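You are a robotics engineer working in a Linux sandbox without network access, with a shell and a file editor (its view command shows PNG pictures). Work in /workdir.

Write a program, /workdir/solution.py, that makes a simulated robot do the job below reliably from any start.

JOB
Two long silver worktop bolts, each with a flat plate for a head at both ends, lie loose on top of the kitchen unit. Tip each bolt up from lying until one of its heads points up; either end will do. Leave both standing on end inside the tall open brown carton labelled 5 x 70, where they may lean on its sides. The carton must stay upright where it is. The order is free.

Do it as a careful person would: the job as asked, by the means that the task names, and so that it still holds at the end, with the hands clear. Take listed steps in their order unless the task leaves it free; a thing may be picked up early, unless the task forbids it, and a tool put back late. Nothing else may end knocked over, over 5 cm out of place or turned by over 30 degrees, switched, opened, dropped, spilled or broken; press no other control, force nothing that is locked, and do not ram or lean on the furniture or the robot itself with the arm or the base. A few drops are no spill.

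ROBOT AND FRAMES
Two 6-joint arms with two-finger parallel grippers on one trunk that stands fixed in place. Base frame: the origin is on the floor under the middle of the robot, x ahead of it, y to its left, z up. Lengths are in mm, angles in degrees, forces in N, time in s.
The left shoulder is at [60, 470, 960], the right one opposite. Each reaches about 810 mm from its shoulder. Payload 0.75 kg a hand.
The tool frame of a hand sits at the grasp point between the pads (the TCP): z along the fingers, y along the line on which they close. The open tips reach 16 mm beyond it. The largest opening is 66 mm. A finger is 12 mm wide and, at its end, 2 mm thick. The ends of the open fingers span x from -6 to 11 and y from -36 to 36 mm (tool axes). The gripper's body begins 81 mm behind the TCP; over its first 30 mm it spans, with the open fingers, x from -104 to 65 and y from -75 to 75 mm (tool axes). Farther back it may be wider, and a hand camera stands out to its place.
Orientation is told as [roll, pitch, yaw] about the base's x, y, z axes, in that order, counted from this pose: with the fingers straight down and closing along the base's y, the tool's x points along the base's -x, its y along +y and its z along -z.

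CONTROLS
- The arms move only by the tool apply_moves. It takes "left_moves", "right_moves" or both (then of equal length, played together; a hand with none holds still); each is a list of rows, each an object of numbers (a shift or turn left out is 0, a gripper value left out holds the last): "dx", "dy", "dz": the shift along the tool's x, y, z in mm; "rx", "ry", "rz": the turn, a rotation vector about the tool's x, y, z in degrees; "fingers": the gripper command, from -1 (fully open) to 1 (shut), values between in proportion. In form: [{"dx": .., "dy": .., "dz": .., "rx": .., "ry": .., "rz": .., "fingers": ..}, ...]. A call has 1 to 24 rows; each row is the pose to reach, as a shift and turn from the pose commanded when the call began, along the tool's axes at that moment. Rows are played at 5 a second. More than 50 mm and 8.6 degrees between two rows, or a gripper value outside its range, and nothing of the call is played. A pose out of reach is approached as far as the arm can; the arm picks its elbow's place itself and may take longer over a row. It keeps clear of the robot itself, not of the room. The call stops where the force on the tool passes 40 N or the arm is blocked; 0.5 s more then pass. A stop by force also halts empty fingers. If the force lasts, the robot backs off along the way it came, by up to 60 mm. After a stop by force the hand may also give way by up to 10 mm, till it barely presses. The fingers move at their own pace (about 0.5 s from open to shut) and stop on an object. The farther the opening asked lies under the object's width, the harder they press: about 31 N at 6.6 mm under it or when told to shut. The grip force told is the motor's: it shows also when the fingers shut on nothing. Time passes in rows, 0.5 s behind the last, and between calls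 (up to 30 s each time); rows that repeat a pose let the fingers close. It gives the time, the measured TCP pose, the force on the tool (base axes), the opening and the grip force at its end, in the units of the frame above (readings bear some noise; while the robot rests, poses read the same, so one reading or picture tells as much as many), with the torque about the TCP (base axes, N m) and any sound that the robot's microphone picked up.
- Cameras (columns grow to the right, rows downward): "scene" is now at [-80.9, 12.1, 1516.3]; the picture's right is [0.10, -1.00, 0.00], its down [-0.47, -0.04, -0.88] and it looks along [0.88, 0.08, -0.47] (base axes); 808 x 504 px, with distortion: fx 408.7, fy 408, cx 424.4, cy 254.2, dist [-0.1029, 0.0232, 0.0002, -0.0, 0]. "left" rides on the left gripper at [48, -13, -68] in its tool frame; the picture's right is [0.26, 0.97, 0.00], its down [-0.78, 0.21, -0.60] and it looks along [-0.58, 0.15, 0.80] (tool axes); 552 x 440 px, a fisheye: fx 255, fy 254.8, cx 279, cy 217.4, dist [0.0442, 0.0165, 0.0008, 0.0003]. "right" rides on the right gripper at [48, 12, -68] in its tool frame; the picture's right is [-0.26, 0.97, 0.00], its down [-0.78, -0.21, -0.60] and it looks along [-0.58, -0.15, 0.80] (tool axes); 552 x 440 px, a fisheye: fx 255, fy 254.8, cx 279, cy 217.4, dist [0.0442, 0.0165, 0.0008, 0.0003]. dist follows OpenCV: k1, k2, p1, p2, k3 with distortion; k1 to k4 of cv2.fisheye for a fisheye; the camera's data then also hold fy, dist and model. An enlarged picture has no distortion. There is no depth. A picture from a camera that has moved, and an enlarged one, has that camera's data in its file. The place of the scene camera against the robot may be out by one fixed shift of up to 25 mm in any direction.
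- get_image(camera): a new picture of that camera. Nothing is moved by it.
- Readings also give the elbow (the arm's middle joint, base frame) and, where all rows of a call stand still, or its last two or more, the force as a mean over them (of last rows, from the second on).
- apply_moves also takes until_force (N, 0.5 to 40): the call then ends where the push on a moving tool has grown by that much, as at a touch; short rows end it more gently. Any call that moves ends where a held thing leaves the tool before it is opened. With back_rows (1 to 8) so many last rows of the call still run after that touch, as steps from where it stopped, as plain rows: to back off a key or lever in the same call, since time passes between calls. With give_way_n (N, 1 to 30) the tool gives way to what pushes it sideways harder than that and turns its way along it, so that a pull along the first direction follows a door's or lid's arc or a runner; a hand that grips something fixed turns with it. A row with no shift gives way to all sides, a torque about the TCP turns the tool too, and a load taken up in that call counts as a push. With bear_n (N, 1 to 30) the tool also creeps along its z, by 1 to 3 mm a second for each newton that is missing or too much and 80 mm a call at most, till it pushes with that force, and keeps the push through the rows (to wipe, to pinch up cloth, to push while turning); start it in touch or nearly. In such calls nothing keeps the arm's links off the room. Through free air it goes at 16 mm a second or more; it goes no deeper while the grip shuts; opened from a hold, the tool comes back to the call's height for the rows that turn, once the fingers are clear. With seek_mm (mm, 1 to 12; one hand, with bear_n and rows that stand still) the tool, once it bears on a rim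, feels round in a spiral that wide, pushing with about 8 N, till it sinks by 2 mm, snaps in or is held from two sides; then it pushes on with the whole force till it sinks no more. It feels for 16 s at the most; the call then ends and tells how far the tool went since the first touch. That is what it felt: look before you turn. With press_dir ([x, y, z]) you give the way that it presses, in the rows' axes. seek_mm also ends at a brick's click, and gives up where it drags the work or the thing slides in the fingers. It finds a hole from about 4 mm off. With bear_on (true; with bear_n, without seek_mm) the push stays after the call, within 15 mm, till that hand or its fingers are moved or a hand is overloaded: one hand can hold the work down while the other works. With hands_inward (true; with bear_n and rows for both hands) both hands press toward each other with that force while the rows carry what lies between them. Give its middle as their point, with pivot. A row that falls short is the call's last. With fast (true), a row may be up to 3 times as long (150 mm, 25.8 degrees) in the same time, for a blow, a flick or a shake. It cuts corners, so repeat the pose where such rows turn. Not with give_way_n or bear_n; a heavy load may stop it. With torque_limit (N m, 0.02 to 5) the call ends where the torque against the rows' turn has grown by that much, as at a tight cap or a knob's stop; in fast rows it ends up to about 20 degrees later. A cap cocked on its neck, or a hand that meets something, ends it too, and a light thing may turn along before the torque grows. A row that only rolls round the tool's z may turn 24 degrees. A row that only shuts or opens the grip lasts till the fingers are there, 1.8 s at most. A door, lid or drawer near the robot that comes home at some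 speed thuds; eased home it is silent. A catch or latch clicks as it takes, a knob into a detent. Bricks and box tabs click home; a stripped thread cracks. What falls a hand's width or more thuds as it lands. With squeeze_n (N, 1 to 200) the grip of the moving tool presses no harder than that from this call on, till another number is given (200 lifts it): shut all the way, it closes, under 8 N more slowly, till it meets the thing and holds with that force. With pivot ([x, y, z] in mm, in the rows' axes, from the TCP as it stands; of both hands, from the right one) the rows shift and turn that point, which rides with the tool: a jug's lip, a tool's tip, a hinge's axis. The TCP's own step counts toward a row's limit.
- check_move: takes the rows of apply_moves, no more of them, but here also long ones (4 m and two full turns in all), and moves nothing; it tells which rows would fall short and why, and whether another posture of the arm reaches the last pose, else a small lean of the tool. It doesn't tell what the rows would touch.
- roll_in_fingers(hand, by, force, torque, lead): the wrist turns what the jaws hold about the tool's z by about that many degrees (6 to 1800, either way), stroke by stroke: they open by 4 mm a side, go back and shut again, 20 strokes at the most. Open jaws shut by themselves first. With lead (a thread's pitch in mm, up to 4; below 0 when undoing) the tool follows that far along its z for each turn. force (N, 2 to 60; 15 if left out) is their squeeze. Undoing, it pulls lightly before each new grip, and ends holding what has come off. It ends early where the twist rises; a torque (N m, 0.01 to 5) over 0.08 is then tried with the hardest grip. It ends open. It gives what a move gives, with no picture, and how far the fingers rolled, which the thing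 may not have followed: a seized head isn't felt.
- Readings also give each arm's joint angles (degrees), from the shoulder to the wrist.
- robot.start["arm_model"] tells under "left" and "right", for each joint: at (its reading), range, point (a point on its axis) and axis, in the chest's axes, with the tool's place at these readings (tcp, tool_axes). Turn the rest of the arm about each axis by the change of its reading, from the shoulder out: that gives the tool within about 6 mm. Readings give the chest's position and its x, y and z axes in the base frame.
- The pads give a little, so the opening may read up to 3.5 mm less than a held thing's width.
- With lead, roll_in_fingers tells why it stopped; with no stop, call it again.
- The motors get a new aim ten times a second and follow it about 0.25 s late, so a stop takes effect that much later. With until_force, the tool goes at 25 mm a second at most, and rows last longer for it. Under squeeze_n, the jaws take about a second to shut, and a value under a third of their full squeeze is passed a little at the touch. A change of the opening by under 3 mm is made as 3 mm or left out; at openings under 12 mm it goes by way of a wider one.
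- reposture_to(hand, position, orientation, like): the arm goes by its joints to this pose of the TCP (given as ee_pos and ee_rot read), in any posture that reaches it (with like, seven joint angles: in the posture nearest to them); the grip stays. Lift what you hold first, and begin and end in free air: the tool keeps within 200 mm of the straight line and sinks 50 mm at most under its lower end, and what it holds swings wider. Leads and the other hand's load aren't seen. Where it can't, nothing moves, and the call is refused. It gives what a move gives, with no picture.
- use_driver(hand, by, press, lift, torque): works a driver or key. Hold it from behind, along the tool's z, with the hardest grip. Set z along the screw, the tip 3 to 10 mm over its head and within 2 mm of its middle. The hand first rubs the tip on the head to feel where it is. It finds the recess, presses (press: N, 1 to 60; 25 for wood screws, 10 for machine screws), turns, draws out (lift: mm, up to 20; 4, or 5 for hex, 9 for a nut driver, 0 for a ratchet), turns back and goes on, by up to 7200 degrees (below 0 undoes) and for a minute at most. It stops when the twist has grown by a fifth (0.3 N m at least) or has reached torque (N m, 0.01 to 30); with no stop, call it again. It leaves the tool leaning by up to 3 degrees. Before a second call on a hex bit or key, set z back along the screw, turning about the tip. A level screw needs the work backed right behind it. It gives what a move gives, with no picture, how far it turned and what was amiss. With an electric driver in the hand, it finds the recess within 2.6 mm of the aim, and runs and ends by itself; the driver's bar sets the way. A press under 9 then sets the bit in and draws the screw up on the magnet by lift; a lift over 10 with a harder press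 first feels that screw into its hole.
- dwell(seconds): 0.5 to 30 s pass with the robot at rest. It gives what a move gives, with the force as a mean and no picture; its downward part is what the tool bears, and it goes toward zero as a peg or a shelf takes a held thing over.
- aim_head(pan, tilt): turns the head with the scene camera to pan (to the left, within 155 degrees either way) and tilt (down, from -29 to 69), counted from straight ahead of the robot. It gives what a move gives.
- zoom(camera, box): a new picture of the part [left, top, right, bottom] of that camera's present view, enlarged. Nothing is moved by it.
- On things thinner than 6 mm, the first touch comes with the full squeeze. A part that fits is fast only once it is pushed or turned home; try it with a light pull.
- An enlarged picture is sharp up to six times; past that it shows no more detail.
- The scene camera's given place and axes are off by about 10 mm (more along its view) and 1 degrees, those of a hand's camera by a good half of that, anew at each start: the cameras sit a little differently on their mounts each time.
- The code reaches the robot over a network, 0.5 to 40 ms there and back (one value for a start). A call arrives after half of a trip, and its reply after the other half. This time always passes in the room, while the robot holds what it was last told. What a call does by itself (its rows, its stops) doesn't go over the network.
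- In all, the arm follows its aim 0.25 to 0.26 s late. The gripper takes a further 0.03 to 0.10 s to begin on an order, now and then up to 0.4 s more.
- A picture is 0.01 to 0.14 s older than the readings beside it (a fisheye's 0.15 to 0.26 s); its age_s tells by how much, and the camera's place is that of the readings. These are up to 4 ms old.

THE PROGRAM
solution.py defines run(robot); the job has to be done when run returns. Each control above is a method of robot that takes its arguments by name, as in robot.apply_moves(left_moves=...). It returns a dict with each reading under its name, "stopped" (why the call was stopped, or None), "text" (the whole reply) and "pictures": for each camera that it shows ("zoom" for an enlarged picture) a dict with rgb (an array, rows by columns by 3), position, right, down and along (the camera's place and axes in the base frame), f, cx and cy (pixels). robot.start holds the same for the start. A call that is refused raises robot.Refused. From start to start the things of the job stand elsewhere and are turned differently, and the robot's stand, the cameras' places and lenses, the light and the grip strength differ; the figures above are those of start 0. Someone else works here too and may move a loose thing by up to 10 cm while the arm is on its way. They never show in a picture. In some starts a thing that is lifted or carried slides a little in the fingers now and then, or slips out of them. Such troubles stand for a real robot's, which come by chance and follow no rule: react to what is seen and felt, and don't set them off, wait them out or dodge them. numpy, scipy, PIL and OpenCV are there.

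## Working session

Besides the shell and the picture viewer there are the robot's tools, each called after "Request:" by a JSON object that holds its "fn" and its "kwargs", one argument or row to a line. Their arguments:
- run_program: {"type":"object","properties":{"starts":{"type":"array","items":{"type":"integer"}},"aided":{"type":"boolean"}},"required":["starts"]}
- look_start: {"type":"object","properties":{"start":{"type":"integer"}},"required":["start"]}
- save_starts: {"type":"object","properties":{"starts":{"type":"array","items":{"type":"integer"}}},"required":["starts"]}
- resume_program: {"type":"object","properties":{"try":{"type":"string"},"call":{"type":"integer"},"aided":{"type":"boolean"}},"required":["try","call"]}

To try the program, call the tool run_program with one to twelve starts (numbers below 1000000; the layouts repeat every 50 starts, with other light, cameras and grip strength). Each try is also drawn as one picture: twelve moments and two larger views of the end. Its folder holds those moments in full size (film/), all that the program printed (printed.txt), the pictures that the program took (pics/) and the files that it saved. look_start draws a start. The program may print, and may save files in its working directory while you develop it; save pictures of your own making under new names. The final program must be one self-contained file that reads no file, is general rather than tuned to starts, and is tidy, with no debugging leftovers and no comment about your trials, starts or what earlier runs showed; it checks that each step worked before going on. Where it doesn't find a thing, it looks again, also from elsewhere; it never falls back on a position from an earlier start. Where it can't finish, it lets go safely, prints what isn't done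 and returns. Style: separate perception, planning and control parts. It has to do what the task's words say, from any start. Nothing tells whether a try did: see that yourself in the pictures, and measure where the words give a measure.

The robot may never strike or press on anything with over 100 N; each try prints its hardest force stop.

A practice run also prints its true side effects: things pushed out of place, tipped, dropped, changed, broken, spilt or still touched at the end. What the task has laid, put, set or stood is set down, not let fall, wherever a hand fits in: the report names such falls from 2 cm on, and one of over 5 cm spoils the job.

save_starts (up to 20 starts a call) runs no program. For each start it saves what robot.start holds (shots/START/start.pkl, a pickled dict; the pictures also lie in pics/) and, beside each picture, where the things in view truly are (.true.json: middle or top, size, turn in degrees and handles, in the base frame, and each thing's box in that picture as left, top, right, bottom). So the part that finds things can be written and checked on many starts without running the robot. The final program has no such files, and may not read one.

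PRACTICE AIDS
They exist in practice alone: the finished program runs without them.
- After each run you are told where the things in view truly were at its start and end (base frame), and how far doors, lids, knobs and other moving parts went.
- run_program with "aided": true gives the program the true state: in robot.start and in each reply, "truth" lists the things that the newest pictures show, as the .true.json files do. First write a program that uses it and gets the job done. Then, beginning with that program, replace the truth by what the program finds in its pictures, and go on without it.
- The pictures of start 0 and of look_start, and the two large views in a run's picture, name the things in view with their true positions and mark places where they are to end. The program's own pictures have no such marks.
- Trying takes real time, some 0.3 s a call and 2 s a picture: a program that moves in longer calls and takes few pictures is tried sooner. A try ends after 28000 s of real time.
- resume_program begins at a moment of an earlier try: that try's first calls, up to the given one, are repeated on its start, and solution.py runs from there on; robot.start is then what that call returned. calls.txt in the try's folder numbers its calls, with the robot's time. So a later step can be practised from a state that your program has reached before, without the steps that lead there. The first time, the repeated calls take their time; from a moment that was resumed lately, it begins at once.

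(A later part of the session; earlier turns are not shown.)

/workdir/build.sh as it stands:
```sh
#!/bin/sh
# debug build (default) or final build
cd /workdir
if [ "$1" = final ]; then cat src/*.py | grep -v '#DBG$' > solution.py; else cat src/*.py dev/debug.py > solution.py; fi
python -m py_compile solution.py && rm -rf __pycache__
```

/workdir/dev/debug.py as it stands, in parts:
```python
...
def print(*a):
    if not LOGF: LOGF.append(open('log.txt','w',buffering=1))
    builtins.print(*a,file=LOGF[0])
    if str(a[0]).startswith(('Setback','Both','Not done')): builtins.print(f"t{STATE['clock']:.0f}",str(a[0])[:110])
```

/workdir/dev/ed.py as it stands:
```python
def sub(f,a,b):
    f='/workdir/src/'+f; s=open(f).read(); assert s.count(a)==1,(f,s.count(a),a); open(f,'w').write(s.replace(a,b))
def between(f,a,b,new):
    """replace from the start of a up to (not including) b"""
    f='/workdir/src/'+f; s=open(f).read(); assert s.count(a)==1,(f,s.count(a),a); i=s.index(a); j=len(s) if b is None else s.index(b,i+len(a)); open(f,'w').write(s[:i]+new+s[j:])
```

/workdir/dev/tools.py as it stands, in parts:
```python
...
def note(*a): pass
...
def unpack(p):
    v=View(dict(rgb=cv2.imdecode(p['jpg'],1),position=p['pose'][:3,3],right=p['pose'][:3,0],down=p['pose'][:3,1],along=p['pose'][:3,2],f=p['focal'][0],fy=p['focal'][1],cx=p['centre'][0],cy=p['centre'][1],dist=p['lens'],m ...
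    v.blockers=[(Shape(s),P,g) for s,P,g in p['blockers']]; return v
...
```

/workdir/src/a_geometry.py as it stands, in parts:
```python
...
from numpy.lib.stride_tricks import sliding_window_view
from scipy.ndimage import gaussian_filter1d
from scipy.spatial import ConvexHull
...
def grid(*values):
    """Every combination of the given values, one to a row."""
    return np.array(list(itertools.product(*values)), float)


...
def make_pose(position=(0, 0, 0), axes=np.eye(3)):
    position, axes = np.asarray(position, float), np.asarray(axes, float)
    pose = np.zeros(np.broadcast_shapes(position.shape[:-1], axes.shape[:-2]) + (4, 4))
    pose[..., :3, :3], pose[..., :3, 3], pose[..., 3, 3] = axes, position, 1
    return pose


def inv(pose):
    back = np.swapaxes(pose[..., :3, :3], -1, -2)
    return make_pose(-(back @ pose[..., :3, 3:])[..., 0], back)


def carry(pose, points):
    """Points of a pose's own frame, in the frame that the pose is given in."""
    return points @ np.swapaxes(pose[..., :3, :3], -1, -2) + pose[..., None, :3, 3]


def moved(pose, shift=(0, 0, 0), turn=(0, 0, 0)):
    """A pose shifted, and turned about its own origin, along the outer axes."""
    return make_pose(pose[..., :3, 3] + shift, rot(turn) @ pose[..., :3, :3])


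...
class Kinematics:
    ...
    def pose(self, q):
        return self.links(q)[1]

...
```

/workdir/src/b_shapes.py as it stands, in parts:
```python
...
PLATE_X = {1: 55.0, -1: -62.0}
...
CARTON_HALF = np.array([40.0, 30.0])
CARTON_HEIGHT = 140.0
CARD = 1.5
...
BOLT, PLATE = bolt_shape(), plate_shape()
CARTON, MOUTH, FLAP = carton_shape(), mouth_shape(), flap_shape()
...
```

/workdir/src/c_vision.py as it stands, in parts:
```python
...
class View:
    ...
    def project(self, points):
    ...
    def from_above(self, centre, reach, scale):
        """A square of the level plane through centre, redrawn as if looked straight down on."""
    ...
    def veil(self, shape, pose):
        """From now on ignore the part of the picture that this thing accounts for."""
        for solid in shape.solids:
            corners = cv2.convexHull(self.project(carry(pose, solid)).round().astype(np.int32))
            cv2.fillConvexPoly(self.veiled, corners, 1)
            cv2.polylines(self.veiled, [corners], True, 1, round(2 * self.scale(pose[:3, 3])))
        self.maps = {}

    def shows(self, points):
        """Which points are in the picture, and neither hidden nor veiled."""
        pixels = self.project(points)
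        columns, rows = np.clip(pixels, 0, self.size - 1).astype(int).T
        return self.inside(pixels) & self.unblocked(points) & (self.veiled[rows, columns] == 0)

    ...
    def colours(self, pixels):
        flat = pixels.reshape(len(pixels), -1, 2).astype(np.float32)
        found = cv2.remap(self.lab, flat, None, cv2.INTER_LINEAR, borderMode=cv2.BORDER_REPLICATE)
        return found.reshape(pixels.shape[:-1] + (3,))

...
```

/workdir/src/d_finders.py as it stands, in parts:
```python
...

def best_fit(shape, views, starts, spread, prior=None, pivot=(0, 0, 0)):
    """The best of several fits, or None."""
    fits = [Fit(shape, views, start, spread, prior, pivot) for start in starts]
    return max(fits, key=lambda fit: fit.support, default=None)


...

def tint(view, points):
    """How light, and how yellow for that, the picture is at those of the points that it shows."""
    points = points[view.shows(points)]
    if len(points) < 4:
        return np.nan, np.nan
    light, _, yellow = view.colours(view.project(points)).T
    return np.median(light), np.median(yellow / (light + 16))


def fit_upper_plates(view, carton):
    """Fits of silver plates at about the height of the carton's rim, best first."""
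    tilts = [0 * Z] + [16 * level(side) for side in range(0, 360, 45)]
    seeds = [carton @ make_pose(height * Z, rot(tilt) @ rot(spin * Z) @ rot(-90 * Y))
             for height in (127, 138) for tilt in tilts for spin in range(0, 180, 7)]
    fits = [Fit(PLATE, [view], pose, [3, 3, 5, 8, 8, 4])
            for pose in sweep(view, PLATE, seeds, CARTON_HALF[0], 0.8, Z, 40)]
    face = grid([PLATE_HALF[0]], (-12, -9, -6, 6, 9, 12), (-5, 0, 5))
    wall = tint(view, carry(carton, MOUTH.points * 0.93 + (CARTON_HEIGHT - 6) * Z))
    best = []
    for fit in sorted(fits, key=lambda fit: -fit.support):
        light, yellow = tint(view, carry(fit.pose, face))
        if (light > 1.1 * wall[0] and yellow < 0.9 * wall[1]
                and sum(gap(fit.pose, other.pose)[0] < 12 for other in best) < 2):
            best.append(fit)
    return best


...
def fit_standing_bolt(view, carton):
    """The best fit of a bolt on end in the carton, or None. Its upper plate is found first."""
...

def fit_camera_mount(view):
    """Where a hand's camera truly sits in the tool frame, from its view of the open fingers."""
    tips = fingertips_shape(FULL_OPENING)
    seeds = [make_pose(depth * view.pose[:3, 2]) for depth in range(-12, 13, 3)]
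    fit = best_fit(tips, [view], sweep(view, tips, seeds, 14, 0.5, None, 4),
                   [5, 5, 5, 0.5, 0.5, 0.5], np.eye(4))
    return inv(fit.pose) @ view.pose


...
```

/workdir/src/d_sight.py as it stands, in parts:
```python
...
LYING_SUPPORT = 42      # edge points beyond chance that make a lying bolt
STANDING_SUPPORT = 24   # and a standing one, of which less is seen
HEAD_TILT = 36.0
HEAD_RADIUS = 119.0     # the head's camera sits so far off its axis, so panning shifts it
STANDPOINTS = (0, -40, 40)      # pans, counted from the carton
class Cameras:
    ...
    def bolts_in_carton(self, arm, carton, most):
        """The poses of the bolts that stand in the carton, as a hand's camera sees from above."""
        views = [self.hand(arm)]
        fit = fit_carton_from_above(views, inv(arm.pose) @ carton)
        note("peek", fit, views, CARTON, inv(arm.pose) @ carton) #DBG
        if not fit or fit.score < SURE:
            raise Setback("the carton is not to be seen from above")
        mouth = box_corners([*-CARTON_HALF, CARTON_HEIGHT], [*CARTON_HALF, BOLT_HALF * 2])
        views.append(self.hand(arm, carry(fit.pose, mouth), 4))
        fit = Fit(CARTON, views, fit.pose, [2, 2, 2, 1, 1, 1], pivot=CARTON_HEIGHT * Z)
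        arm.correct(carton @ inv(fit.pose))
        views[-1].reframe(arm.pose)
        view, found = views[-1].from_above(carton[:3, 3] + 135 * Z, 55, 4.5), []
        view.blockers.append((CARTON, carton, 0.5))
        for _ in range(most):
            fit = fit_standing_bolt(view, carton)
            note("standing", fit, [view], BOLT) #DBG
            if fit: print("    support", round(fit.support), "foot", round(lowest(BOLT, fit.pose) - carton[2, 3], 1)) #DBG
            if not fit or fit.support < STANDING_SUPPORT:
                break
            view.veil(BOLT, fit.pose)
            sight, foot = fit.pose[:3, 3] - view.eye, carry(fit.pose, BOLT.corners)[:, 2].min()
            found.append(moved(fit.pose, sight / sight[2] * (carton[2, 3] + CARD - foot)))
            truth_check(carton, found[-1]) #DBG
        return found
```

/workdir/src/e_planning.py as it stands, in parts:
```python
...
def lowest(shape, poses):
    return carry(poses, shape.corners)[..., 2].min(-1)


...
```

View /workdir/dbg/m.png

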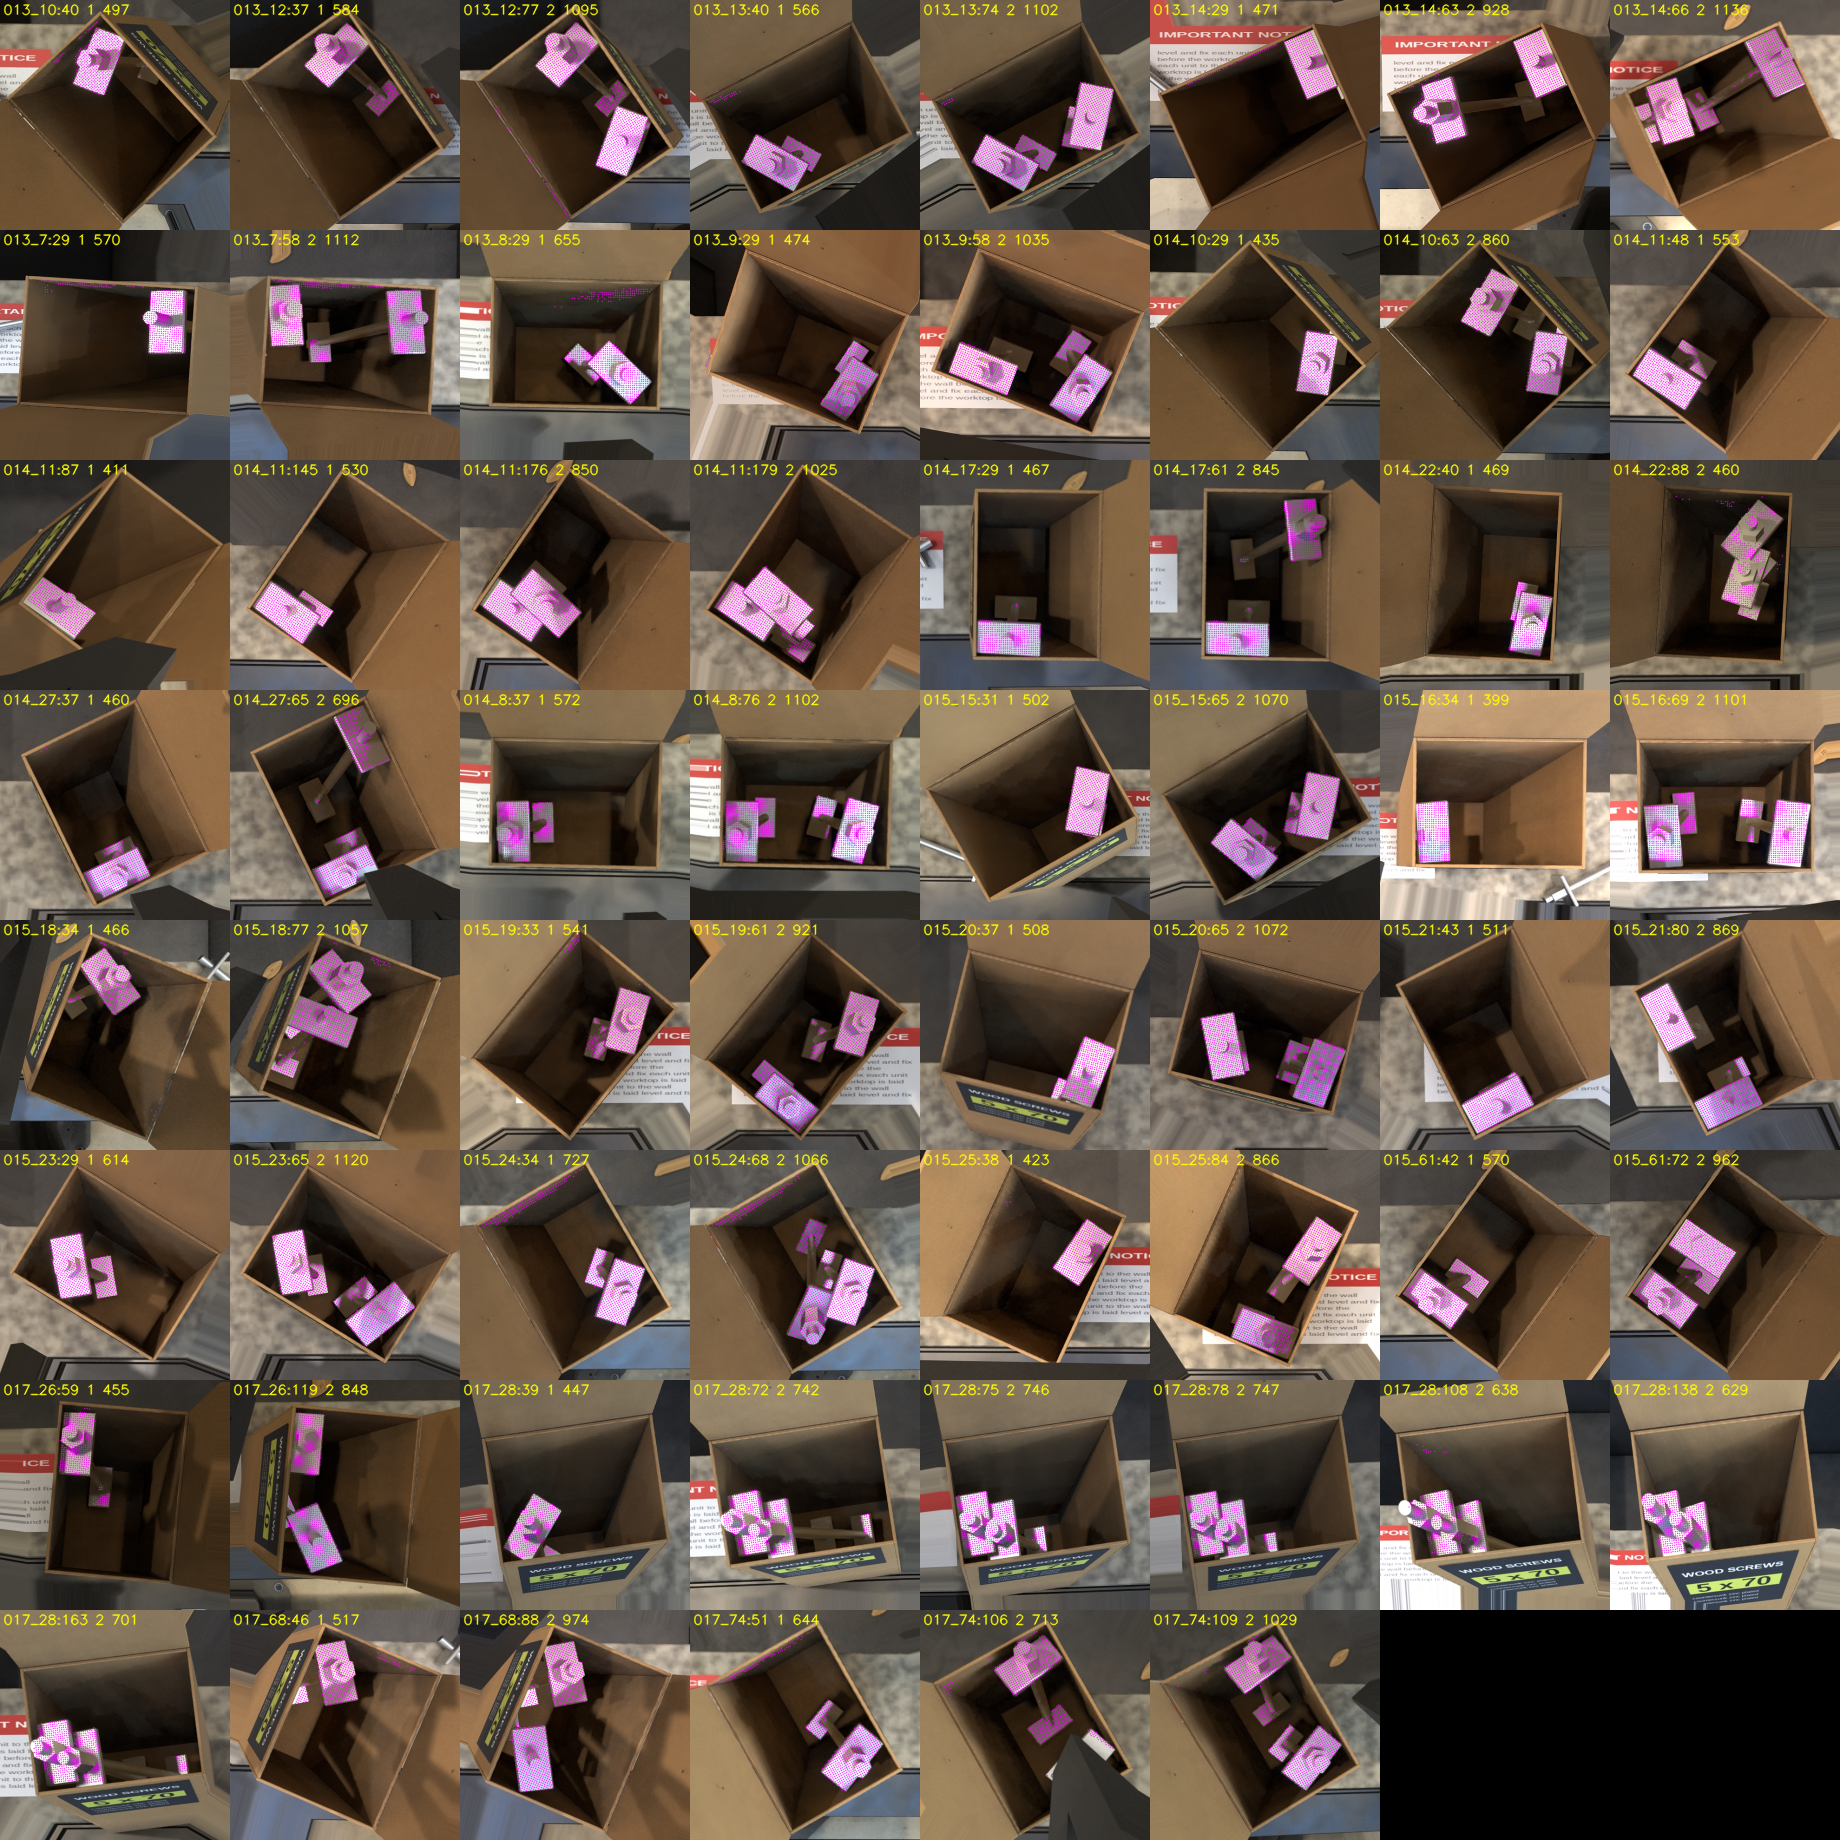

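```bash
cd /workdir/dev && cat > t26.py <<'E'
from tools import *
data=pickle.load(open('/workdir/dbg/peeks.pkl','rb'))[int(sys.argv[1])::2]
for name,p,C,cnt in data:
    v=unpack(p); C=v.blockers[1][1]; v.blockers=v.blockers[:2]
    v=v if v.size[0]==v.size[1] else v.from_above(C[:3,3]+135*Z,55,4.5)
    f=fit_standing_bolt(v,C)
    if f: v.veil(BOLT,f.pose)
    wall=tint(v,carry(C,MOUTH.points*0.93+(CARTON_HEIGHT-6)*Z))
    pts=carry(C,grid(np.arange(-38,39),np.arange(-28,29),[CARTON_HEIGHT]))
    L,_,b=v.colours(v.project(pts)).T; y=b/(L+16)
    m=(v.shows(pts)&(L>1.1*wall[0])&(y<0.75*wall[1])).reshape(77,57).astype(np.uint8)
    o=cv2.morphologyEx(m,cv2.MORPH_OPEN,np.ones((3,3)))
    g=fit_standing_bolt(v,C)
    print(cnt,o.sum(),name,'raw',m.sum(),'sup',round(f.support) if f else None,round(g.support) if g else None,flush=True)
E
(OMP_NUM_THREADS=1 python t26.py 0 > ../dbg/a0.txt & OMP_NUM_THREADS=1 python t26.py 1 > ../dbg/a1.txt; wait); cat ../dbg/a[01].txt | sort -k1,1 -k2,2n
```

```text
1 0 013_10:40 raw 27 sup 50 5
1 0 013_12:37 raw 42 sup 69 -5
1 0 013_13:40 raw 24 sup 73 None
1 0 014_10:29 raw 0 sup 59 None
1 0 014_11:145 raw 0 sup 50 None
1 0 014_11:48 raw 0 sup 59 None
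1 0 014_11:87 raw 0 sup 17 None
1 0 014_17:29 raw 16 sup 60 None
1 0 014_27:37 raw 24 sup 54 None
1 0 014_8:37 raw 5 sup 78 None
1 0 015_15:31 raw 2 sup 58 None
1 0 015_18:34 raw 10 sup 67 None
1 0 015_20:37 raw 0 sup 42 None
1 0 015_21:43 raw 23 sup 54 None
1 0 015_23:29 raw 0 sup 77 None
1 0 015_25:38 raw 5 sup 69 -1
1 0 015_61:42 raw 10 sup 65 None
1 0 017_26:59 raw 7 sup 46 None
1 0 017_28:39 raw 0 sup 43 None
1 0 017_68:46 raw 34 sup 63 None
1 0 017_74:51 raw 77 sup 88 2
1 11 015_19:33 raw 35 sup 72 None
1 16 014_22:40 raw 38 sup 71 None
1 35 013_7:29 raw 77 sup 32 -4
1 46 013_14:29 raw 76 sup 52 -6
1 56 013_8:29 raw 105 sup 70 -11
1 71 013_9:29 raw 86 sup 55 -17
1 120 015_24:34 raw 158 sup 76 -11
1 147 015_16:34 raw 197 sup 60 None
2 17 017_74:106 raw 63 sup 80 -5
2 57 014_22:88 raw 189 sup 62 40
2 118 017_28:108 raw 172 sup 28 8
2 226 017_28:138 raw 231 sup 17 None
2 308 017_28:75 raw 310 sup 51 24
2 309 017_28:163 raw 320 sup 37 16
2 314 017_28:78 raw 315 sup 40 15
2 331 014_11:176 raw 333 sup 66 13
2 353 017_26:119 raw 367 sup 49 38
2 387 017_28:72 raw 395 sup 26 None
2 388 013_14:63 raw 417 sup 80 18
2 393 015_25:84 raw 396 sup 72 55
2 396 014_17:61 raw 417 sup 44 68
2 421 015_21:80 raw 425 sup 60 49
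2 423 014_10:63 raw 429 sup 70 57
2 432 014_27:65 raw 468 sup 59 58
2 457 014_11:179 raw 478 sup 68 42
2 460 013_9:58 raw 469 sup 70 68
2 474 015_24:68 raw 561 sup 61 66
2 475 015_19:61 raw 475 sup 73 61
2 480 017_68:88 raw 488 sup 59 43
2 488 013_12:77 raw 536 sup 71 50
2 497 017_74:109 raw 532 sup 64 64
2 501 013_7:58 raw 525 sup 75 46
2 505 015_20:65 raw 510 sup 69 59
2 507 015_61:72 raw 528 sup 56 52
2 516 013_14:66 raw 522 sup 69 63
2 518 015_18:77 raw 559 sup 44 44
2 519 013_13:74 raw 541 sup 71 52
2 546 015_16:69 raw 550 sup 73 73
2 551 014_8:76 raw 554 sup 88 70
2 554 015_15:65 raw 564 sup 59 53
2 567 015_23:65 raw 579 sup 70 68
```

```bash
cd /workdir/dev && python - <<'E'
from ed import *
between('d_finders.py','def tint(view, points):','def fit_upper_plates','''def tints(view, points):
    """How light, and how yellow for that, the picture is at each of these points."""
    light, _, yellow = view.colours(view.project(points)).T
    return np.array([light, yellow / (light + 16)])


def usual_tint(view, points):
    """The middle tint of those of the points that the picture shows."""
    points = points[view.shows(points)]
    return np.median(tints(view, points), 1) if len(points) > 3 else np.full(2, np.nan)


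def wall_tint(view, carton):
    return usual_tint(view, carry(carton, MOUTH.points * 0.93 + (CARTON_HEIGHT - 6) * Z))


def spare_silver(view, carton):
    """Points, a millimetre apart, where the carton's mouth shows silver that is not veiled."""
    across = [np.arange(2 - half, half - 1) for half in CARTON_HALF]
    points = carry(carton, grid(*across, [CARTON_HEIGHT]))
    light, yellow = tints(view, points) / wall_tint(view, carton)[:, None]
    silver = view.shows(points) & (light > 1.1) & (yellow < 0.75)
    return points[binary_opening(silver.reshape(len(across[0]), -1), np.ones((3, 3))).ravel()]


''')
sub('d_finders.py','''    wall = tint(view, carry(carton, MOUTH.points * 0.93 + (CARTON_HEIGHT - 6) * Z))
    best = []
''','''    wall, best = wall_tint(view, carton), []
''')
sub('d_finders.py','light, yellow = tint(view, carry(fit.pose, face))','light, yellow = usual_tint(view, carry(fit.pose, face))')
sub('a_geometry.py','from scipy.ndimage import gaussian_filter1d','from scipy.ndimage import binary_opening, gaussian_filter1d')
sub('d_sight.py','''STANDING_SUPPORT = 24   # and a standing one, of which less is seen
''','''STANDING_SUPPORT = 24   # and a standing one, of which less is seen
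SPARE_SILVER = 230      # square mm: more than a bolt's foot shows, so it is another bolt's head
''')
between('d_sight.py','        view, found = views[-1].from_above',None,'''        view = views[-1].from_above(carton[:3, 3] + 135 * Z, 55, 4.5)
        view.blockers.append((CARTON, carton, 0.5))
        return standing_bolts(view, carton, most)
''')
sub('d_finders.py','def fit_camera_mount(view):','''def standing_bolts(view, carton, most):
    """The poses of up to so many bolts in the carton, from a view into it.

    A bolt that leans under another shows too few edges. Its head is then told by its colour.
    """
    found = []
    while len(found) < most:
        fit = fit_standing_bolt(view, carton)
        note("standing", fit, [view], BOLT) #DBG
        if fit: print("    support", round(fit.support), "foot", round(lowest(BOLT, fit.pose) - carton[2, 3], 1)) #DBG
        if not fit or fit.support < STANDING_SUPPORT:
            silver = spare_silver(view, carton)
            print("    support by silver", len(silver)) #DBG
            if found and len(silver) > SPARE_SILVER:
                found.append(make_pose(silver.mean(0) - PLATE_X[1] * Z, found[0][:3, :3]))
            break
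        view.veil(BOLT, fit.pose)
        sight, foot = fit.pose[:3, 3] - view.eye, carry(fit.pose, BOLT.corners)[:, 2].min()
        found.append(moved(fit.pose, sight / sight[2] * (carton[2, 3] + CARD - foot)))
        truth_check(carton, found[-1]) #DBG
    return found


def fit_camera_mount(view):''')
sub('d_sight.py','''STANDING_SUPPORT = 24   # and a standing one, of which less is seen
SPARE_SILVER = 230      # square mm: more than a bolt's foot shows, so it is another bolt's head
''','')
sub('d_finders.py','''def best_fit(shape''','''STANDING_SUPPORT = 24   # edge points beyond chance that make a bolt in the carton
SPARE_SILVER = 230      # square mm: more than a bolt's foot shows, so another bolt's head


def best_fit(shape''')
E
cat > t27.py <<'E'
from tools import *
import builtins
def truth_check(*a): pass
import tools; tools.truth_check=truth_check; tools.print=lambda *a:None
data=pickle.load(open('/workdir/dbg/peeks.pkl','rb'))[int(sys.argv[1])::2]
for name,p,C,cnt in data:
    v=unpack(p); C=v.blockers[1][1]; v.blockers=v.blockers[:2]
    v=v if v.size[0]==v.size[1] else v.from_above(C[:3,3]+135*Z,55,4.5)
    f=standing_bolts(v,C,2)
    print(cnt,len(f),name,[carry(inv(C),b[None,:3,3])[0].round().tolist() for b in f],flush=True)
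E
(OMP_NUM_THREADS=1 python t27.py 0 > ../dbg/a0.txt & OMP_NUM_THREADS=1 python t27.py 1 > ../dbg/a1.txt; wait); cat ../dbg/a[01].txt | awk '$1!=$2 || /017_28/'; wc -l ../dbg/a[01].txt
```

```text
1 0 014_11:87 []
1 1 017_28:39 [[-18.0, -5.0, 76.0]]
2 2 017_28:75 [[-2.0, -7.0, 74.0], [-31.0, -10.0, 85.0]]
2 1 017_28:108 [[-23.0, -1.0, 76.0]]
2 2 017_28:163 [[-2.0, -6.0, 74.0], [-29.0, -9.0, 85.0]]
2 1 017_74:106 [[19.0, -3.0, 75.0]]
2 2 017_28:72 [[-25.0, -1.0, 74.0], [-18.0, -6.0, 85.0]]
2 2 017_28:78 [[-2.0, -6.0, 74.0], [-32.0, -10.0, 85.0]]
2 0 017_28:138 []
  31 ../dbg/a0.txt
  31 ../dbg/a1.txt
  62 total
```

```bash
cd /workdir && ./build.sh
```

```text
(no output)
```

Request:
{"fn": "run_program", "kwargs": {
  "starts": [29,50,51,52,53,54,55,56,57,58,59,78],
  "aided": true
}}

```text
start 29: the program ran to its end; ended at 500 s after 366 calls; force stops 10, the hardest at 55 N; side effects: none; picture: runs/018_start29/film.png
truly, at the start (base frame, mm): worktop bolt middle [383.0, -322.0, 953.0], turned -132.0 degrees; open box of five by seventy screws middle [371.0, -152.0, 1047.0], turned 97.0 degrees; worktop bolt middle [369.0, -8.0, 953.0], turned -65.0 degrees; brass screw middle [370.0, -523.0, 949.0], turned -90.0 degrees; hob unit top drawer middle [467.0, 592.0, 817.0], slid to 0.0 (shut 0.0, open 400.0)
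truly, at the end (base frame, mm): worktop bolt middle [383.0, -322.0, 953.0], turned -132.0 degrees; open box of five by seventy screws middle [371.0, -153.0, 1047.0], turned 97.0 degrees; worktop bolt middle [381.0, -130.0, 1022.0], turned 165.0 degrees; brass screw middle [370.0, -523.0, 949.0], turned -90.0 degrees; hob unit top drawer middle [467.0, 592.0, 817.0], slid to 0.0 (shut 0.0, open 400.0)
truly, parts that move: hob unit top drawer slides from 0 (shut) to 400 (open) mm: 0 at the start, 0 to 0 on the way, 0 at the end; east base cupboard right door turns from 0 (shut) to 100 (open) degrees: 0 at the start, 0 to 0 on the way, 0 at the end; east base cupboard left door turns from 0 (shut) to 100 (open) degrees: 0 at the start, 0 to 0 on the way, 0 at the end
t41 Setback: the right arm stopped short: stopped in row 7 (right hand): the force on the tool passed its limit at
t77 Setback: the right arm stopped short: stopped in row 6 (right hand): the force on the tool passed its limit at
t111 Setback: the right arm stopped short: stopped in row 7 (right hand): the force on the tool passed its limit at
t150 Setback: the right arm stopped short: stopped in row 6 (right hand): the force on the tool passed its limit at
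t192 Setback: the right arm stopped short: stopped in row 7 (right hand): the force on the tool passed its limit at
t232 Setback: the right arm stopped short: stopped in row 7 (right hand): the force on the tool passed its limit at
t267 Setback: the right arm stopped short: stopped in row 7 (right hand): the force on the tool passed its limit at
t310 Setback: the right arm stopped short: stopped in row 6 (right hand): the force on the tool passed its limit at
t348 Setback: the right arm stopped short: stopped in row 6 (right hand): the force on the tool passed its limit at
t492 Setback: the right arm stopped short: stopped in row 7 (right hand): the force on the tool passed its limit at
t500 Not done: 1 of 2 bolts stand in the carton.

start 50: the program ran to its end; ended at 270 s after 182 calls; force stops 0; side effects: none; picture: runs/018_start50/film.png
truly, at the start (base frame, mm): worktop bolt middle [463.0, -225.0, 953.0], turned 76.0 degrees; open box of five by seventy screws middle [487.0, 10.0, 1047.0], turned 133.0 degrees; worktop bolt middle [502.0, 154.0, 953.0], turned -103.0 degrees; brass screw middle [470.0, -339.0, 949.0], turned -90.0 degrees
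truly, at the end (base frame, mm): worktop bolt middle [482.0, 33.0, 1021.0], turned 103.0 degrees; open box of five by seventy screws middle [487.0, 10.0, 1047.0], turned 133.0 degrees; worktop bolt middle [510.0, 1.0, 1021.0], turned -173.0 degrees; brass screw middle [470.0, -339.0, 949.0], turned -90.0 degrees
truly, parts that move: east base cupboard left door turns from 0 (shut) to 100 (open) degrees: 0 at the start, 0 to 0 on the way, 0 at the end; east base cupboard right door turns from 0 (shut) to 100 (open) degrees: 0 at the start, 0 to 0 on the way, 0 at the end
t270 Both bolts stand in the carton.

start 51: the program ran to its end; ended at 230 s after 151 calls; force stops 0; side effects: none; picture: runs/018_start51/film.png
truly, at the start (base frame, mm): worktop bolt middle [399.0, -346.0, 953.0], turned -98.0 degrees; open box of five by seventy screws middle [398.0, -148.0, 1047.0], turned -75.0 degrees; worktop bolt middle [377.0, 32.0, 953.0], turned 87.0 degrees; brass screw middle [370.0, -485.0, 949.0], turned -90.0 degrees; hob unit top drawer middle [467.0, 642.0, 817.0], slid to 0.0 (shut 0.0, open 400.0)
truly, at the end (base frame, mm): worktop bolt middle [394.0, -169.0, 1021.0], turned -146.0 degrees; open box of five by seventy screws middle [398.0, -148.0, 1047.0], turned -75.0 degrees; worktop bolt middle [386.0, -141.0, 1021.0], turned -124.0 degrees; brass screw middle [370.0, -485.0, 949.0], turned -90.0 degrees; hob unit top drawer middle [467.0, 642.0, 817.0], slid to 0.0 (shut 0.0, open 400.0)
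truly, parts that move: hob unit top drawer slides from 0 (shut) to 400 (open) mm: 0 at the start, 0 to 0 on the way, 0 at the end; east base cupboard right door turns from 0 (shut) to 100 (open) degrees: 0 at the start, 0 to 0 on the way, 0 at the end; east base cupboard left door turns from 0 (shut) to 100 (open) degrees: 0 at the start, 0 to 0 on the way, 0 at the end
t230 Both bolts stand in the carton.

start 52: the program ran to its end; ended at 266 s after 179 calls; force stops 0; side effects: none; picture: runs/018_start52/film.png
truly, at the start (base frame, mm): worktop bolt middle [390.0, -356.0, 953.0], turned 86.0 degrees; open box of five by seventy screws middle [375.0, -191.0, 1048.0], turned -65.0 degrees; worktop bolt middle [358.0, 7.0, 953.0], turned 83.0 degrees; brass screw middle [370.0, -521.0, 949.0], turned -90.0 degrees; hob unit top drawer middle [467.0, 642.0, 817.0], slid to 0.0 (shut 0.0, open 400.0)
truly, at the end (base frame, mm): worktop bolt middle [350.0, -183.0, 1022.0], turned -2.0 degrees; open box of five by seventy screws middle [374.0, -193.0, 1048.0], turned -65.0 degrees; worktop bolt middle [376.0, -217.0, 1022.0], turned 34.0 degrees; brass screw middle [370.0, -521.0, 949.0], turned -90.0 degrees; hob unit top drawer middle [467.0, 642.0, 817.0], slid to 0.0 (shut 0.0, open 400.0)
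truly, parts that move: hob unit top drawer slides from 0 (shut) to 400 (open) mm: 0 at the start, 0 to 0 on the way, 0 at the end; east base cupboard right door turns from 0 (shut) to 100 (open) degrees: 0 at the start, 0 to 0 on the way, 0 at the end; east base cupboard left door turns from 0 (shut) to 100 (open) degrees: 0 at the start, 0 to 0 on the way, 0 at the end
t266 Both bolts stand in the carton.

start 53: the program ran to its end; ended at 336 s after 228 calls; force stops 0; side effects: none; picture: runs/018_start53/film.png
truly, at the start (base frame, mm): worktop bolt middle [377.0, -164.0, 953.0], turned 47.0 degrees; open box of five by seventy screws middle [373.0, 48.0, 1047.0], turned 159.0 degrees; worktop bolt middle [367.0, 189.0, 954.0], turned -127.0 degrees; brass screw middle [370.0, -316.0, 949.0], turned -90.0 degrees
truly, at the end (base frame, mm): worktop bolt middle [355.0, 64.0, 1021.0], turned 127.0 degrees; open box of five by seventy screws middle [373.0, 48.0, 1047.0], turned 159.0 degrees; worktop bolt middle [381.0, 59.0, 1020.0], turned -63.0 degrees; brass screw middle [370.0, -316.0, 949.0], turned -90.0 degrees
truly, parts that move: east base cupboard left door turns from 0 (shut) to 100 (open) degrees: 0 at the start, 0 to 0 on the way, 0 at the end; east base cupboard right door turns from 0 (shut) to 100 (open) degrees: 0 at the start, 0 to 0 on the way, 0 at the end
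t133 Setback: the bolt is not where it was.
t336 Both bolts stand in the carton.

start 54: the program ran to its end; ended at 714 s after 452 calls; force stops 0; side effects: screws c tipped; screws c was pushed out of place; picture: runs/018_start54/film.png
truly, at the start (base frame, mm): worktop bolt middle [404.0, -184.0, 953.0], turned 104.0 degrees; open box of five by seventy screws middle [434.0, -32.0, 1047.0], turned -69.0 degrees; worktop bolt middle [386.0, 159.0, 954.0], turned 90.0 degrees; brass screw middle [420.0, -331.0, 949.0], turned -90.0 degrees; hob unit top drawer middle [517.0, 642.0, 817.0], slid to 0.0 (shut 0.0, open 400.0)
truly, at the end (base frame, mm): worktop bolt middle [407.0, 28.0, 954.0], turned -76.0 degrees; open box of five by seventy screws middle [398.0, 45.0, 986.0], turned 0.0 degrees; worktop bolt middle [391.0, 158.0, 958.0], turned 88.0 degrees; brass screw middle [420.0, -331.0, 949.0], turned -90.0 degrees; hob unit top drawer middle [517.0, 642.0, 817.0], slid to 0.0 (shut 0.0, open 400.0)
truly, parts that move: hob unit top drawer slides from 0 (shut) to 400 (open) mm: 0 at the start, 0 to 0 on the way, 0 at the end; east base cupboard right door turns from 0 (shut) to 100 (open) degrees: 0 at the start, 0 to 0 on the way, 0 at the end
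t234 Setback: the bolt does not get down to the carton's floor.
t313 Setback: the bolt does not get down to the carton's floor.
t409 Setback: the bolt does not get down to the carton's floor.
t433 Setback: the bolt has slid in the fingers.
t462 Setback: the bolt had to be laid down again.
t515 Setback: the carton is not to be seen.
t566 Setback: the carton is not to be seen.
t614 Setback: the carton is not to be seen.
t664 Setback: the carton is not to be seen.
t714 Setback: the carton is not to be seen.
t714 Not done: 1 of 2 bolts stand in the carton.

start 55: the program ran to its end; ended at 351 s after 229 calls; force stops 0; side effects: none; picture: runs/018_start55/film.png
truly, at the start (base frame, mm): worktop bolt middle [450.0, -324.0, 953.0], turned 74.0 degrees; open box of five by seventy screws middle [438.0, -136.0, 1047.0], turned -127.0 degrees; worktop bolt middle [429.0, 82.0, 953.0], turned -82.0 degrees; brass screw middle [420.0, -457.0, 949.0], turned -90.0 degrees; hob unit top drawer middle [517.0, 592.0, 817.0], slid to 0.0 (shut 0.0, open 400.0)
truly, at the end (base frame, mm): worktop bolt middle [411.0, -145.0, 1019.0], turned 32.0 degrees; open box of five by seventy screws middle [427.0, -140.0, 1047.0], turned -127.0 degrees; worktop bolt middle [422.0, -108.0, 1025.0], turned -51.0 degrees; brass screw middle [420.0, -457.0, 949.0], turned -90.0 degrees; hob unit top drawer middle [517.0, 592.0, 817.0], slid to 0.0 (shut 0.0, open 400.0)
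truly, parts that move: hob unit top drawer slides from 0 (shut) to 400 (open) mm: 0 at the start, 0 to 0 on the way, 0 at the end; east base cupboard right door turns from 0 (shut) to 100 (open) degrees: 0 at the start, 0 to 0 on the way, 0 at the end
t236 Setback: the bolt does not get down to the carton's floor.
t350 Both bolts stand in the carton.

start 56: the program ran to its end; ended at 298 s after 203 calls; force stops 0; side effects: none; picture: runs/018_start56/film.png
truly, at the start (base frame, mm): worktop bolt middle [357.0, -222.0, 953.0], turned 103.0 degrees; open box of five by seventy screws middle [396.0, -72.0, 1047.0], turned 115.0 degrees; worktop bolt middle [338.0, 70.0, 954.0], turned -89.0 degrees; brass screw middle [370.0, -447.0, 949.0], turned -90.0 degrees; hob unit top drawer middle [467.0, 642.0, 817.0], slid to 0.0 (shut 0.0, open 400.0)
truly, at the end (base frame, mm): worktop bolt middle [406.0, -65.0, 1021.0], turned 31.0 degrees; open box of five by seventy screws middle [396.0, -72.0, 1047.0], turned 115.0 degrees; worktop bolt middle [415.0, -87.0, 1021.0], turned 165.0 degrees; brass screw middle [370.0, -447.0, 949.0], turned -90.0 degrees; hob unit top drawer middle [467.0, 642.0, 817.0], slid to 0.0 (shut 0.0, open 400.0)
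truly, parts that move: hob unit top drawer slides from 0 (shut) to 400 (open) mm: 0 at the start, 0 to 0 on the way, 0 at the end; east base cupboard left door turns from 0 (shut) to 100 (open) degrees: 0 at the start, 0 to 0 on the way, 0 at the end; east base cupboard right door turns from 0 (shut) to 100 (open) degrees: 0 at the start, 0 to 0 on the way, 0 at the end
t298 Both bolts stand in the carton.

start 57: the program ran to its end; ended at 285 s after 209 calls; force stops 0; side effects: none; picture: runs/018_start57/film.png
truly, at the start (base frame, mm): worktop bolt middle [459.0, -184.0, 953.0], turned 102.0 degrees; open box of five by seventy screws middle [474.0, -1.0, 1047.0], turned 87.0 degrees; worktop bolt middle [495.0, 168.0, 953.0], turned 102.0 degrees; brass screw middle [470.0, -312.0, 949.0], turned -90.0 degrees
truly, at the end (base frame, mm): worktop bolt middle [485.0, -29.0, 1021.0], turned 159.0 degrees; open box of five by seventy screws middle [474.0, -1.0, 1047.0], turned 87.0 degrees; worktop bolt middle [485.0, 25.0, 1021.0], turned 23.0 degrees
truly, parts that move: east base cupboard left door turns from 0 (shut) to 100 (open) degrees: 0 at the start, 0 to 0 on the way, 0 at the end; east base cupboard right door turns from 0 (shut) to 100 (open) degrees: 0 at the start, 0 to 0 on the way, 0 at the end
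t55 Setback: the bolt is not where it was.
t285 Both bolts stand in the carton.

start 58: the program ran to its end; ended at 278 s after 184 calls; force stops 0; side effects: none; picture: runs/018_start58/film.png
truly, at the start (base frame, mm): worktop bolt middle [432.0, -193.0, 953.0], turned -53.0 degrees; open box of five by seventy screws middle [416.0, 22.0, 1047.0], turned -90.0 degrees; worktop bolt middle [445.0, 184.0, 953.0], turned 79.0 degrees; brass screw middle [420.0, -401.0, 949.0], turned -90.0 degrees
truly, at the end (base frame, mm): worktop bolt middle [406.0, 2.0, 1021.0], turned -161.0 degrees; open box of five by seventy screws middle [416.0, 22.0, 1047.0], turned -90.0 degrees; worktop bolt middle [407.0, 46.0, 1021.0], turned 155.0 degrees; brass screw middle [420.0, -401.0, 949.0], turned -90.0 degrees
truly, parts that move: east base cupboard left door turns from 0 (shut) to 100 (open) degrees: 0 at the start, 0 to 0 on the way, 0 at the end; east base cupboard right door turns from 0 (shut) to 100 (open) degrees: 0 at the start, 0 to 0 on the way, 0 at the end
t30 Setback: the bolt is not where it was.
t278 Both bolts stand in the carton.

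start 59: the program ran to its end; ended at 239 s after 161 calls; force stops 0; side effects: none; picture: runs/018_start59/film.png
truly, at the start (base frame, mm): worktop bolt middle [425.0, -268.0, 953.0], turned -55.0 degrees; open box of five by seventy screws middle [444.0, -105.0, 1047.0], turned -111.0 degrees; worktop bolt middle [436.0, 107.0, 953.0], turned 129.0 degrees; hob unit top drawer middle [517.0, 592.0, 817.0], slid to 0.0 (shut 0.0, open 400.0)
truly, at the end (base frame, mm): worktop bolt middle [426.0, -126.0, 1021.0], turned -177.0 degrees; open box of five by seventy screws middle [444.0, -105.0, 1047.0], turned -111.0 degrees; worktop bolt middle [443.0, -84.0, 1021.0], turned 154.0 degrees; brass screw middle [420.0, -371.0, 949.0], turned -90.0 degrees; hob unit top drawer middle [517.0, 592.0, 817.0], slid to 0.0 (shut 0.0, open 400.0)
truly, parts that move: hob unit top drawer slides from 0 (shut) to 400 (open) mm: 0 at the start, 0 to 0 on the way, 0 at the end; east base cupboard right door turns from 0 (shut) to 100 (open) degrees: 0 at the start, 0 to 0 on the way, 0 at the end
t239 Both bolts stand in the carton.

start 78: the program ran to its end; ended at 257 s after 171 calls; force stops 0; side effects: none; picture: runs/018_start78/film.png
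truly, at the start (base frame, mm): worktop bolt middle [525.0, -162.0, 953.0], turned -127.0 degrees; open box of five by seventy screws middle [513.0, 8.0, 1048.0], turned -83.0 degrees; worktop bolt middle [538.0, 235.0, 953.0], turned -119.0 degrees; brass screw middle [520.0, -331.0, 949.0], turned -90.0 degrees
truly, at the end (base frame, mm): worktop bolt middle [507.0, -13.0, 1022.0], turned -151.0 degrees; open box of five by seventy screws middle [513.0, 8.0, 1048.0], turned -83.0 degrees; worktop bolt middle [498.0, 31.0, 1022.0], turned 162.0 degrees; brass screw middle [520.0, -331.0, 949.0], turned -90.0 degrees
truly, parts that move: east base cupboard right door turns from 0 (shut) to 100 (open) degrees: 0 at the start, 0 to 0 on the way, 0 at the end; east base cupboard left door turns from 0 (shut) to 100 (open) degrees: 0 at the start, 0 to 0 on the way, 0 at the end
t257 Both bolts stand in the carton.
```

```bash
cd /workdir; head -40 runs/018_start29/log.txt | cut -c1-260; grep "^pick" runs/018_start29/log.txt; sed -n 15,32p runs/018_start29/calls.txt | cut -c1-300
```

```text
#0 c5 t4 carton 0.79 n154 
#1 c7 t7 carton 0.79 n154 
#2 c11 t12 lying 0.71 n177 
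#3 c15 t15 lying 0.75 n182 
pick right 1 -0.07 [0. 0. 0.]
#4 c18 t23 before hand 0.60 n354 [-11.  -11.3   9.5  -2.8  -5.1  -1.3]
#5 c20 t27 still lying 0.75 n182 
#6 c23 t30 before hand 0.55 n211 [-2.1  3.  -0.1  0.8  0.5  0.1]
#7 c26 t32 before hand 0.64 n209 [ 0.5 -0.7 -1.5  0.6  0.7 -0.1]
#8 c30 t36 before hand 0.62 n204 [ 1.2 -0.7 -0.3  0.3  0.4 -0.1]
pinch miss: out, up, aside [-0.1  4.9  2.4]
#9 c34 t39 before hand 0.61 n210 [-1.1 -0.2  0.4  0.4 -0.1  0.4]
   t 41.0 [ 327.3 -381.   955.7] 
Setback: the right arm stopped short: stopped in row 7 (right hand): the force on the tool passed its limit at 45 N (the readings are from after the stop); the commanded pose is now the measured one.
#10 c39 t50 carton again 0.80 n154 [-0.2  0.1  0.2  0.  -0.   0. ]
#11 c41 t51 lying 0.71 n177 
#12 c43 t53 lying 0.75 n182 
pick right 1 -0.27 [ 0. -5.  0.]
#13 c46 t61 before hand 0.56 n352 [-10.    5.8   0.1  -1.   -3.5   0.1]
#14 c48 t64 still lying 0.74 n182 
#15 c51 t66 before hand 0.60 n215 [ 0.5 -2.2 -0.8  0.5 -0.4 -0.1]
#16 c54 t68 before hand 0.63 n204 [ 0.3 -0.7 -0.9  0.2  0.7 -0.2]
#17 c58 t72 before hand 0.59 n208 [-0.5 -1.1  1.7  0.6 -1.4 -0.2]
pinch miss: out, up, aside [-1.5  5.2  3.3]
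#18 c62 t75 before hand 0.62 n205 [ 0.2  0.6 -1.3  0.1  0.9  0.5]
   t 77.3 [ 326.8 -383.8  956.8] 
Setback: the right arm stopped short: stopped in row 6 (right hand): the force on the tool passed its limit at 55 N (the readings are from after the stop); the commanded pose is now the measured one.
#19 c67 t86 carton again 0.80 n154 [ 0.  -0.  -0.1  0.  -0.   0. ]
#20 c69 t88 lying 0.71 n177 
#21 c71 t89 lying 0.75 n182 
pick right 1 -0.37 [0. 0. 0.]
#22 c74 t97 before hand 0.55 n354 [-9.1  2.6  1.7 -0.4 -4.   0.1]
#23 c76 t100 still lying 0.75 n182 
#24 c79 t103 before hand 0.58 n227 [ 0.7 -3.4 -0.5  0.4  0.2 -0.1]
#25 c85 t109 before hand 0.61 n212 [ 0.6 -1.5 -0.4  0.2  0.1 -0.4]
   t 111.4 [ 328.5 -382.   955.4] 
Setback: the right arm stopped short: stopped in row 7 (right hand): the force on the tool passed its limit at 43 N (the readings are from after the stop); the commanded pose is now the measured one.
#26 c90 t120 carton again 0.79 n154 [-0.  0.  0.  0. -0. -0.]
#27 c92 t122 lying 0.70 n177 
#28 c94 t123 lying 0.75 n182 
pick right 1 -0.07 [0. 0. 0.]
pick right 1 -0.27 [ 0. -5.  0.]
pick right 1 -0.37 [0. 0. 0.]
pick right 1 -0.43 [-0. -0. -9.]
pick right 1 -0.43 [ 0. -0.  9.]
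pick right 1 -0.48 [  0. -10.   0.]
pick right 1 -0.49 [-7. -0. -0.]
pick right 1 -0.49 [ 7. -0.  0.]
pick right 1 -0.57 [ 0. -5.  0.]
pick left -1 -0.6 [ 0.  0. -9.]
pick right 1 -0.63 [-0.4 -5.  -9. ]
15 15.4 s zoom
16 23.2 s apply_moves
17 23.2 s get_image
18 23.2 s zoom
19 26.9 s dwell
20 26.9 s zoom
21 29.5 s apply_moves
22 29.5 s get_image
23 29.6 s zoom
24 31.8 s apply_moves
25 31.8 s get_image
26 31.8 s zoom
27 34.2 s apply_moves
28 35.5 s apply_moves
29 35.5 s get_image
30 35.5 s zoom
31 37.5 s apply_moves
32 38.8 s apply_moves
```

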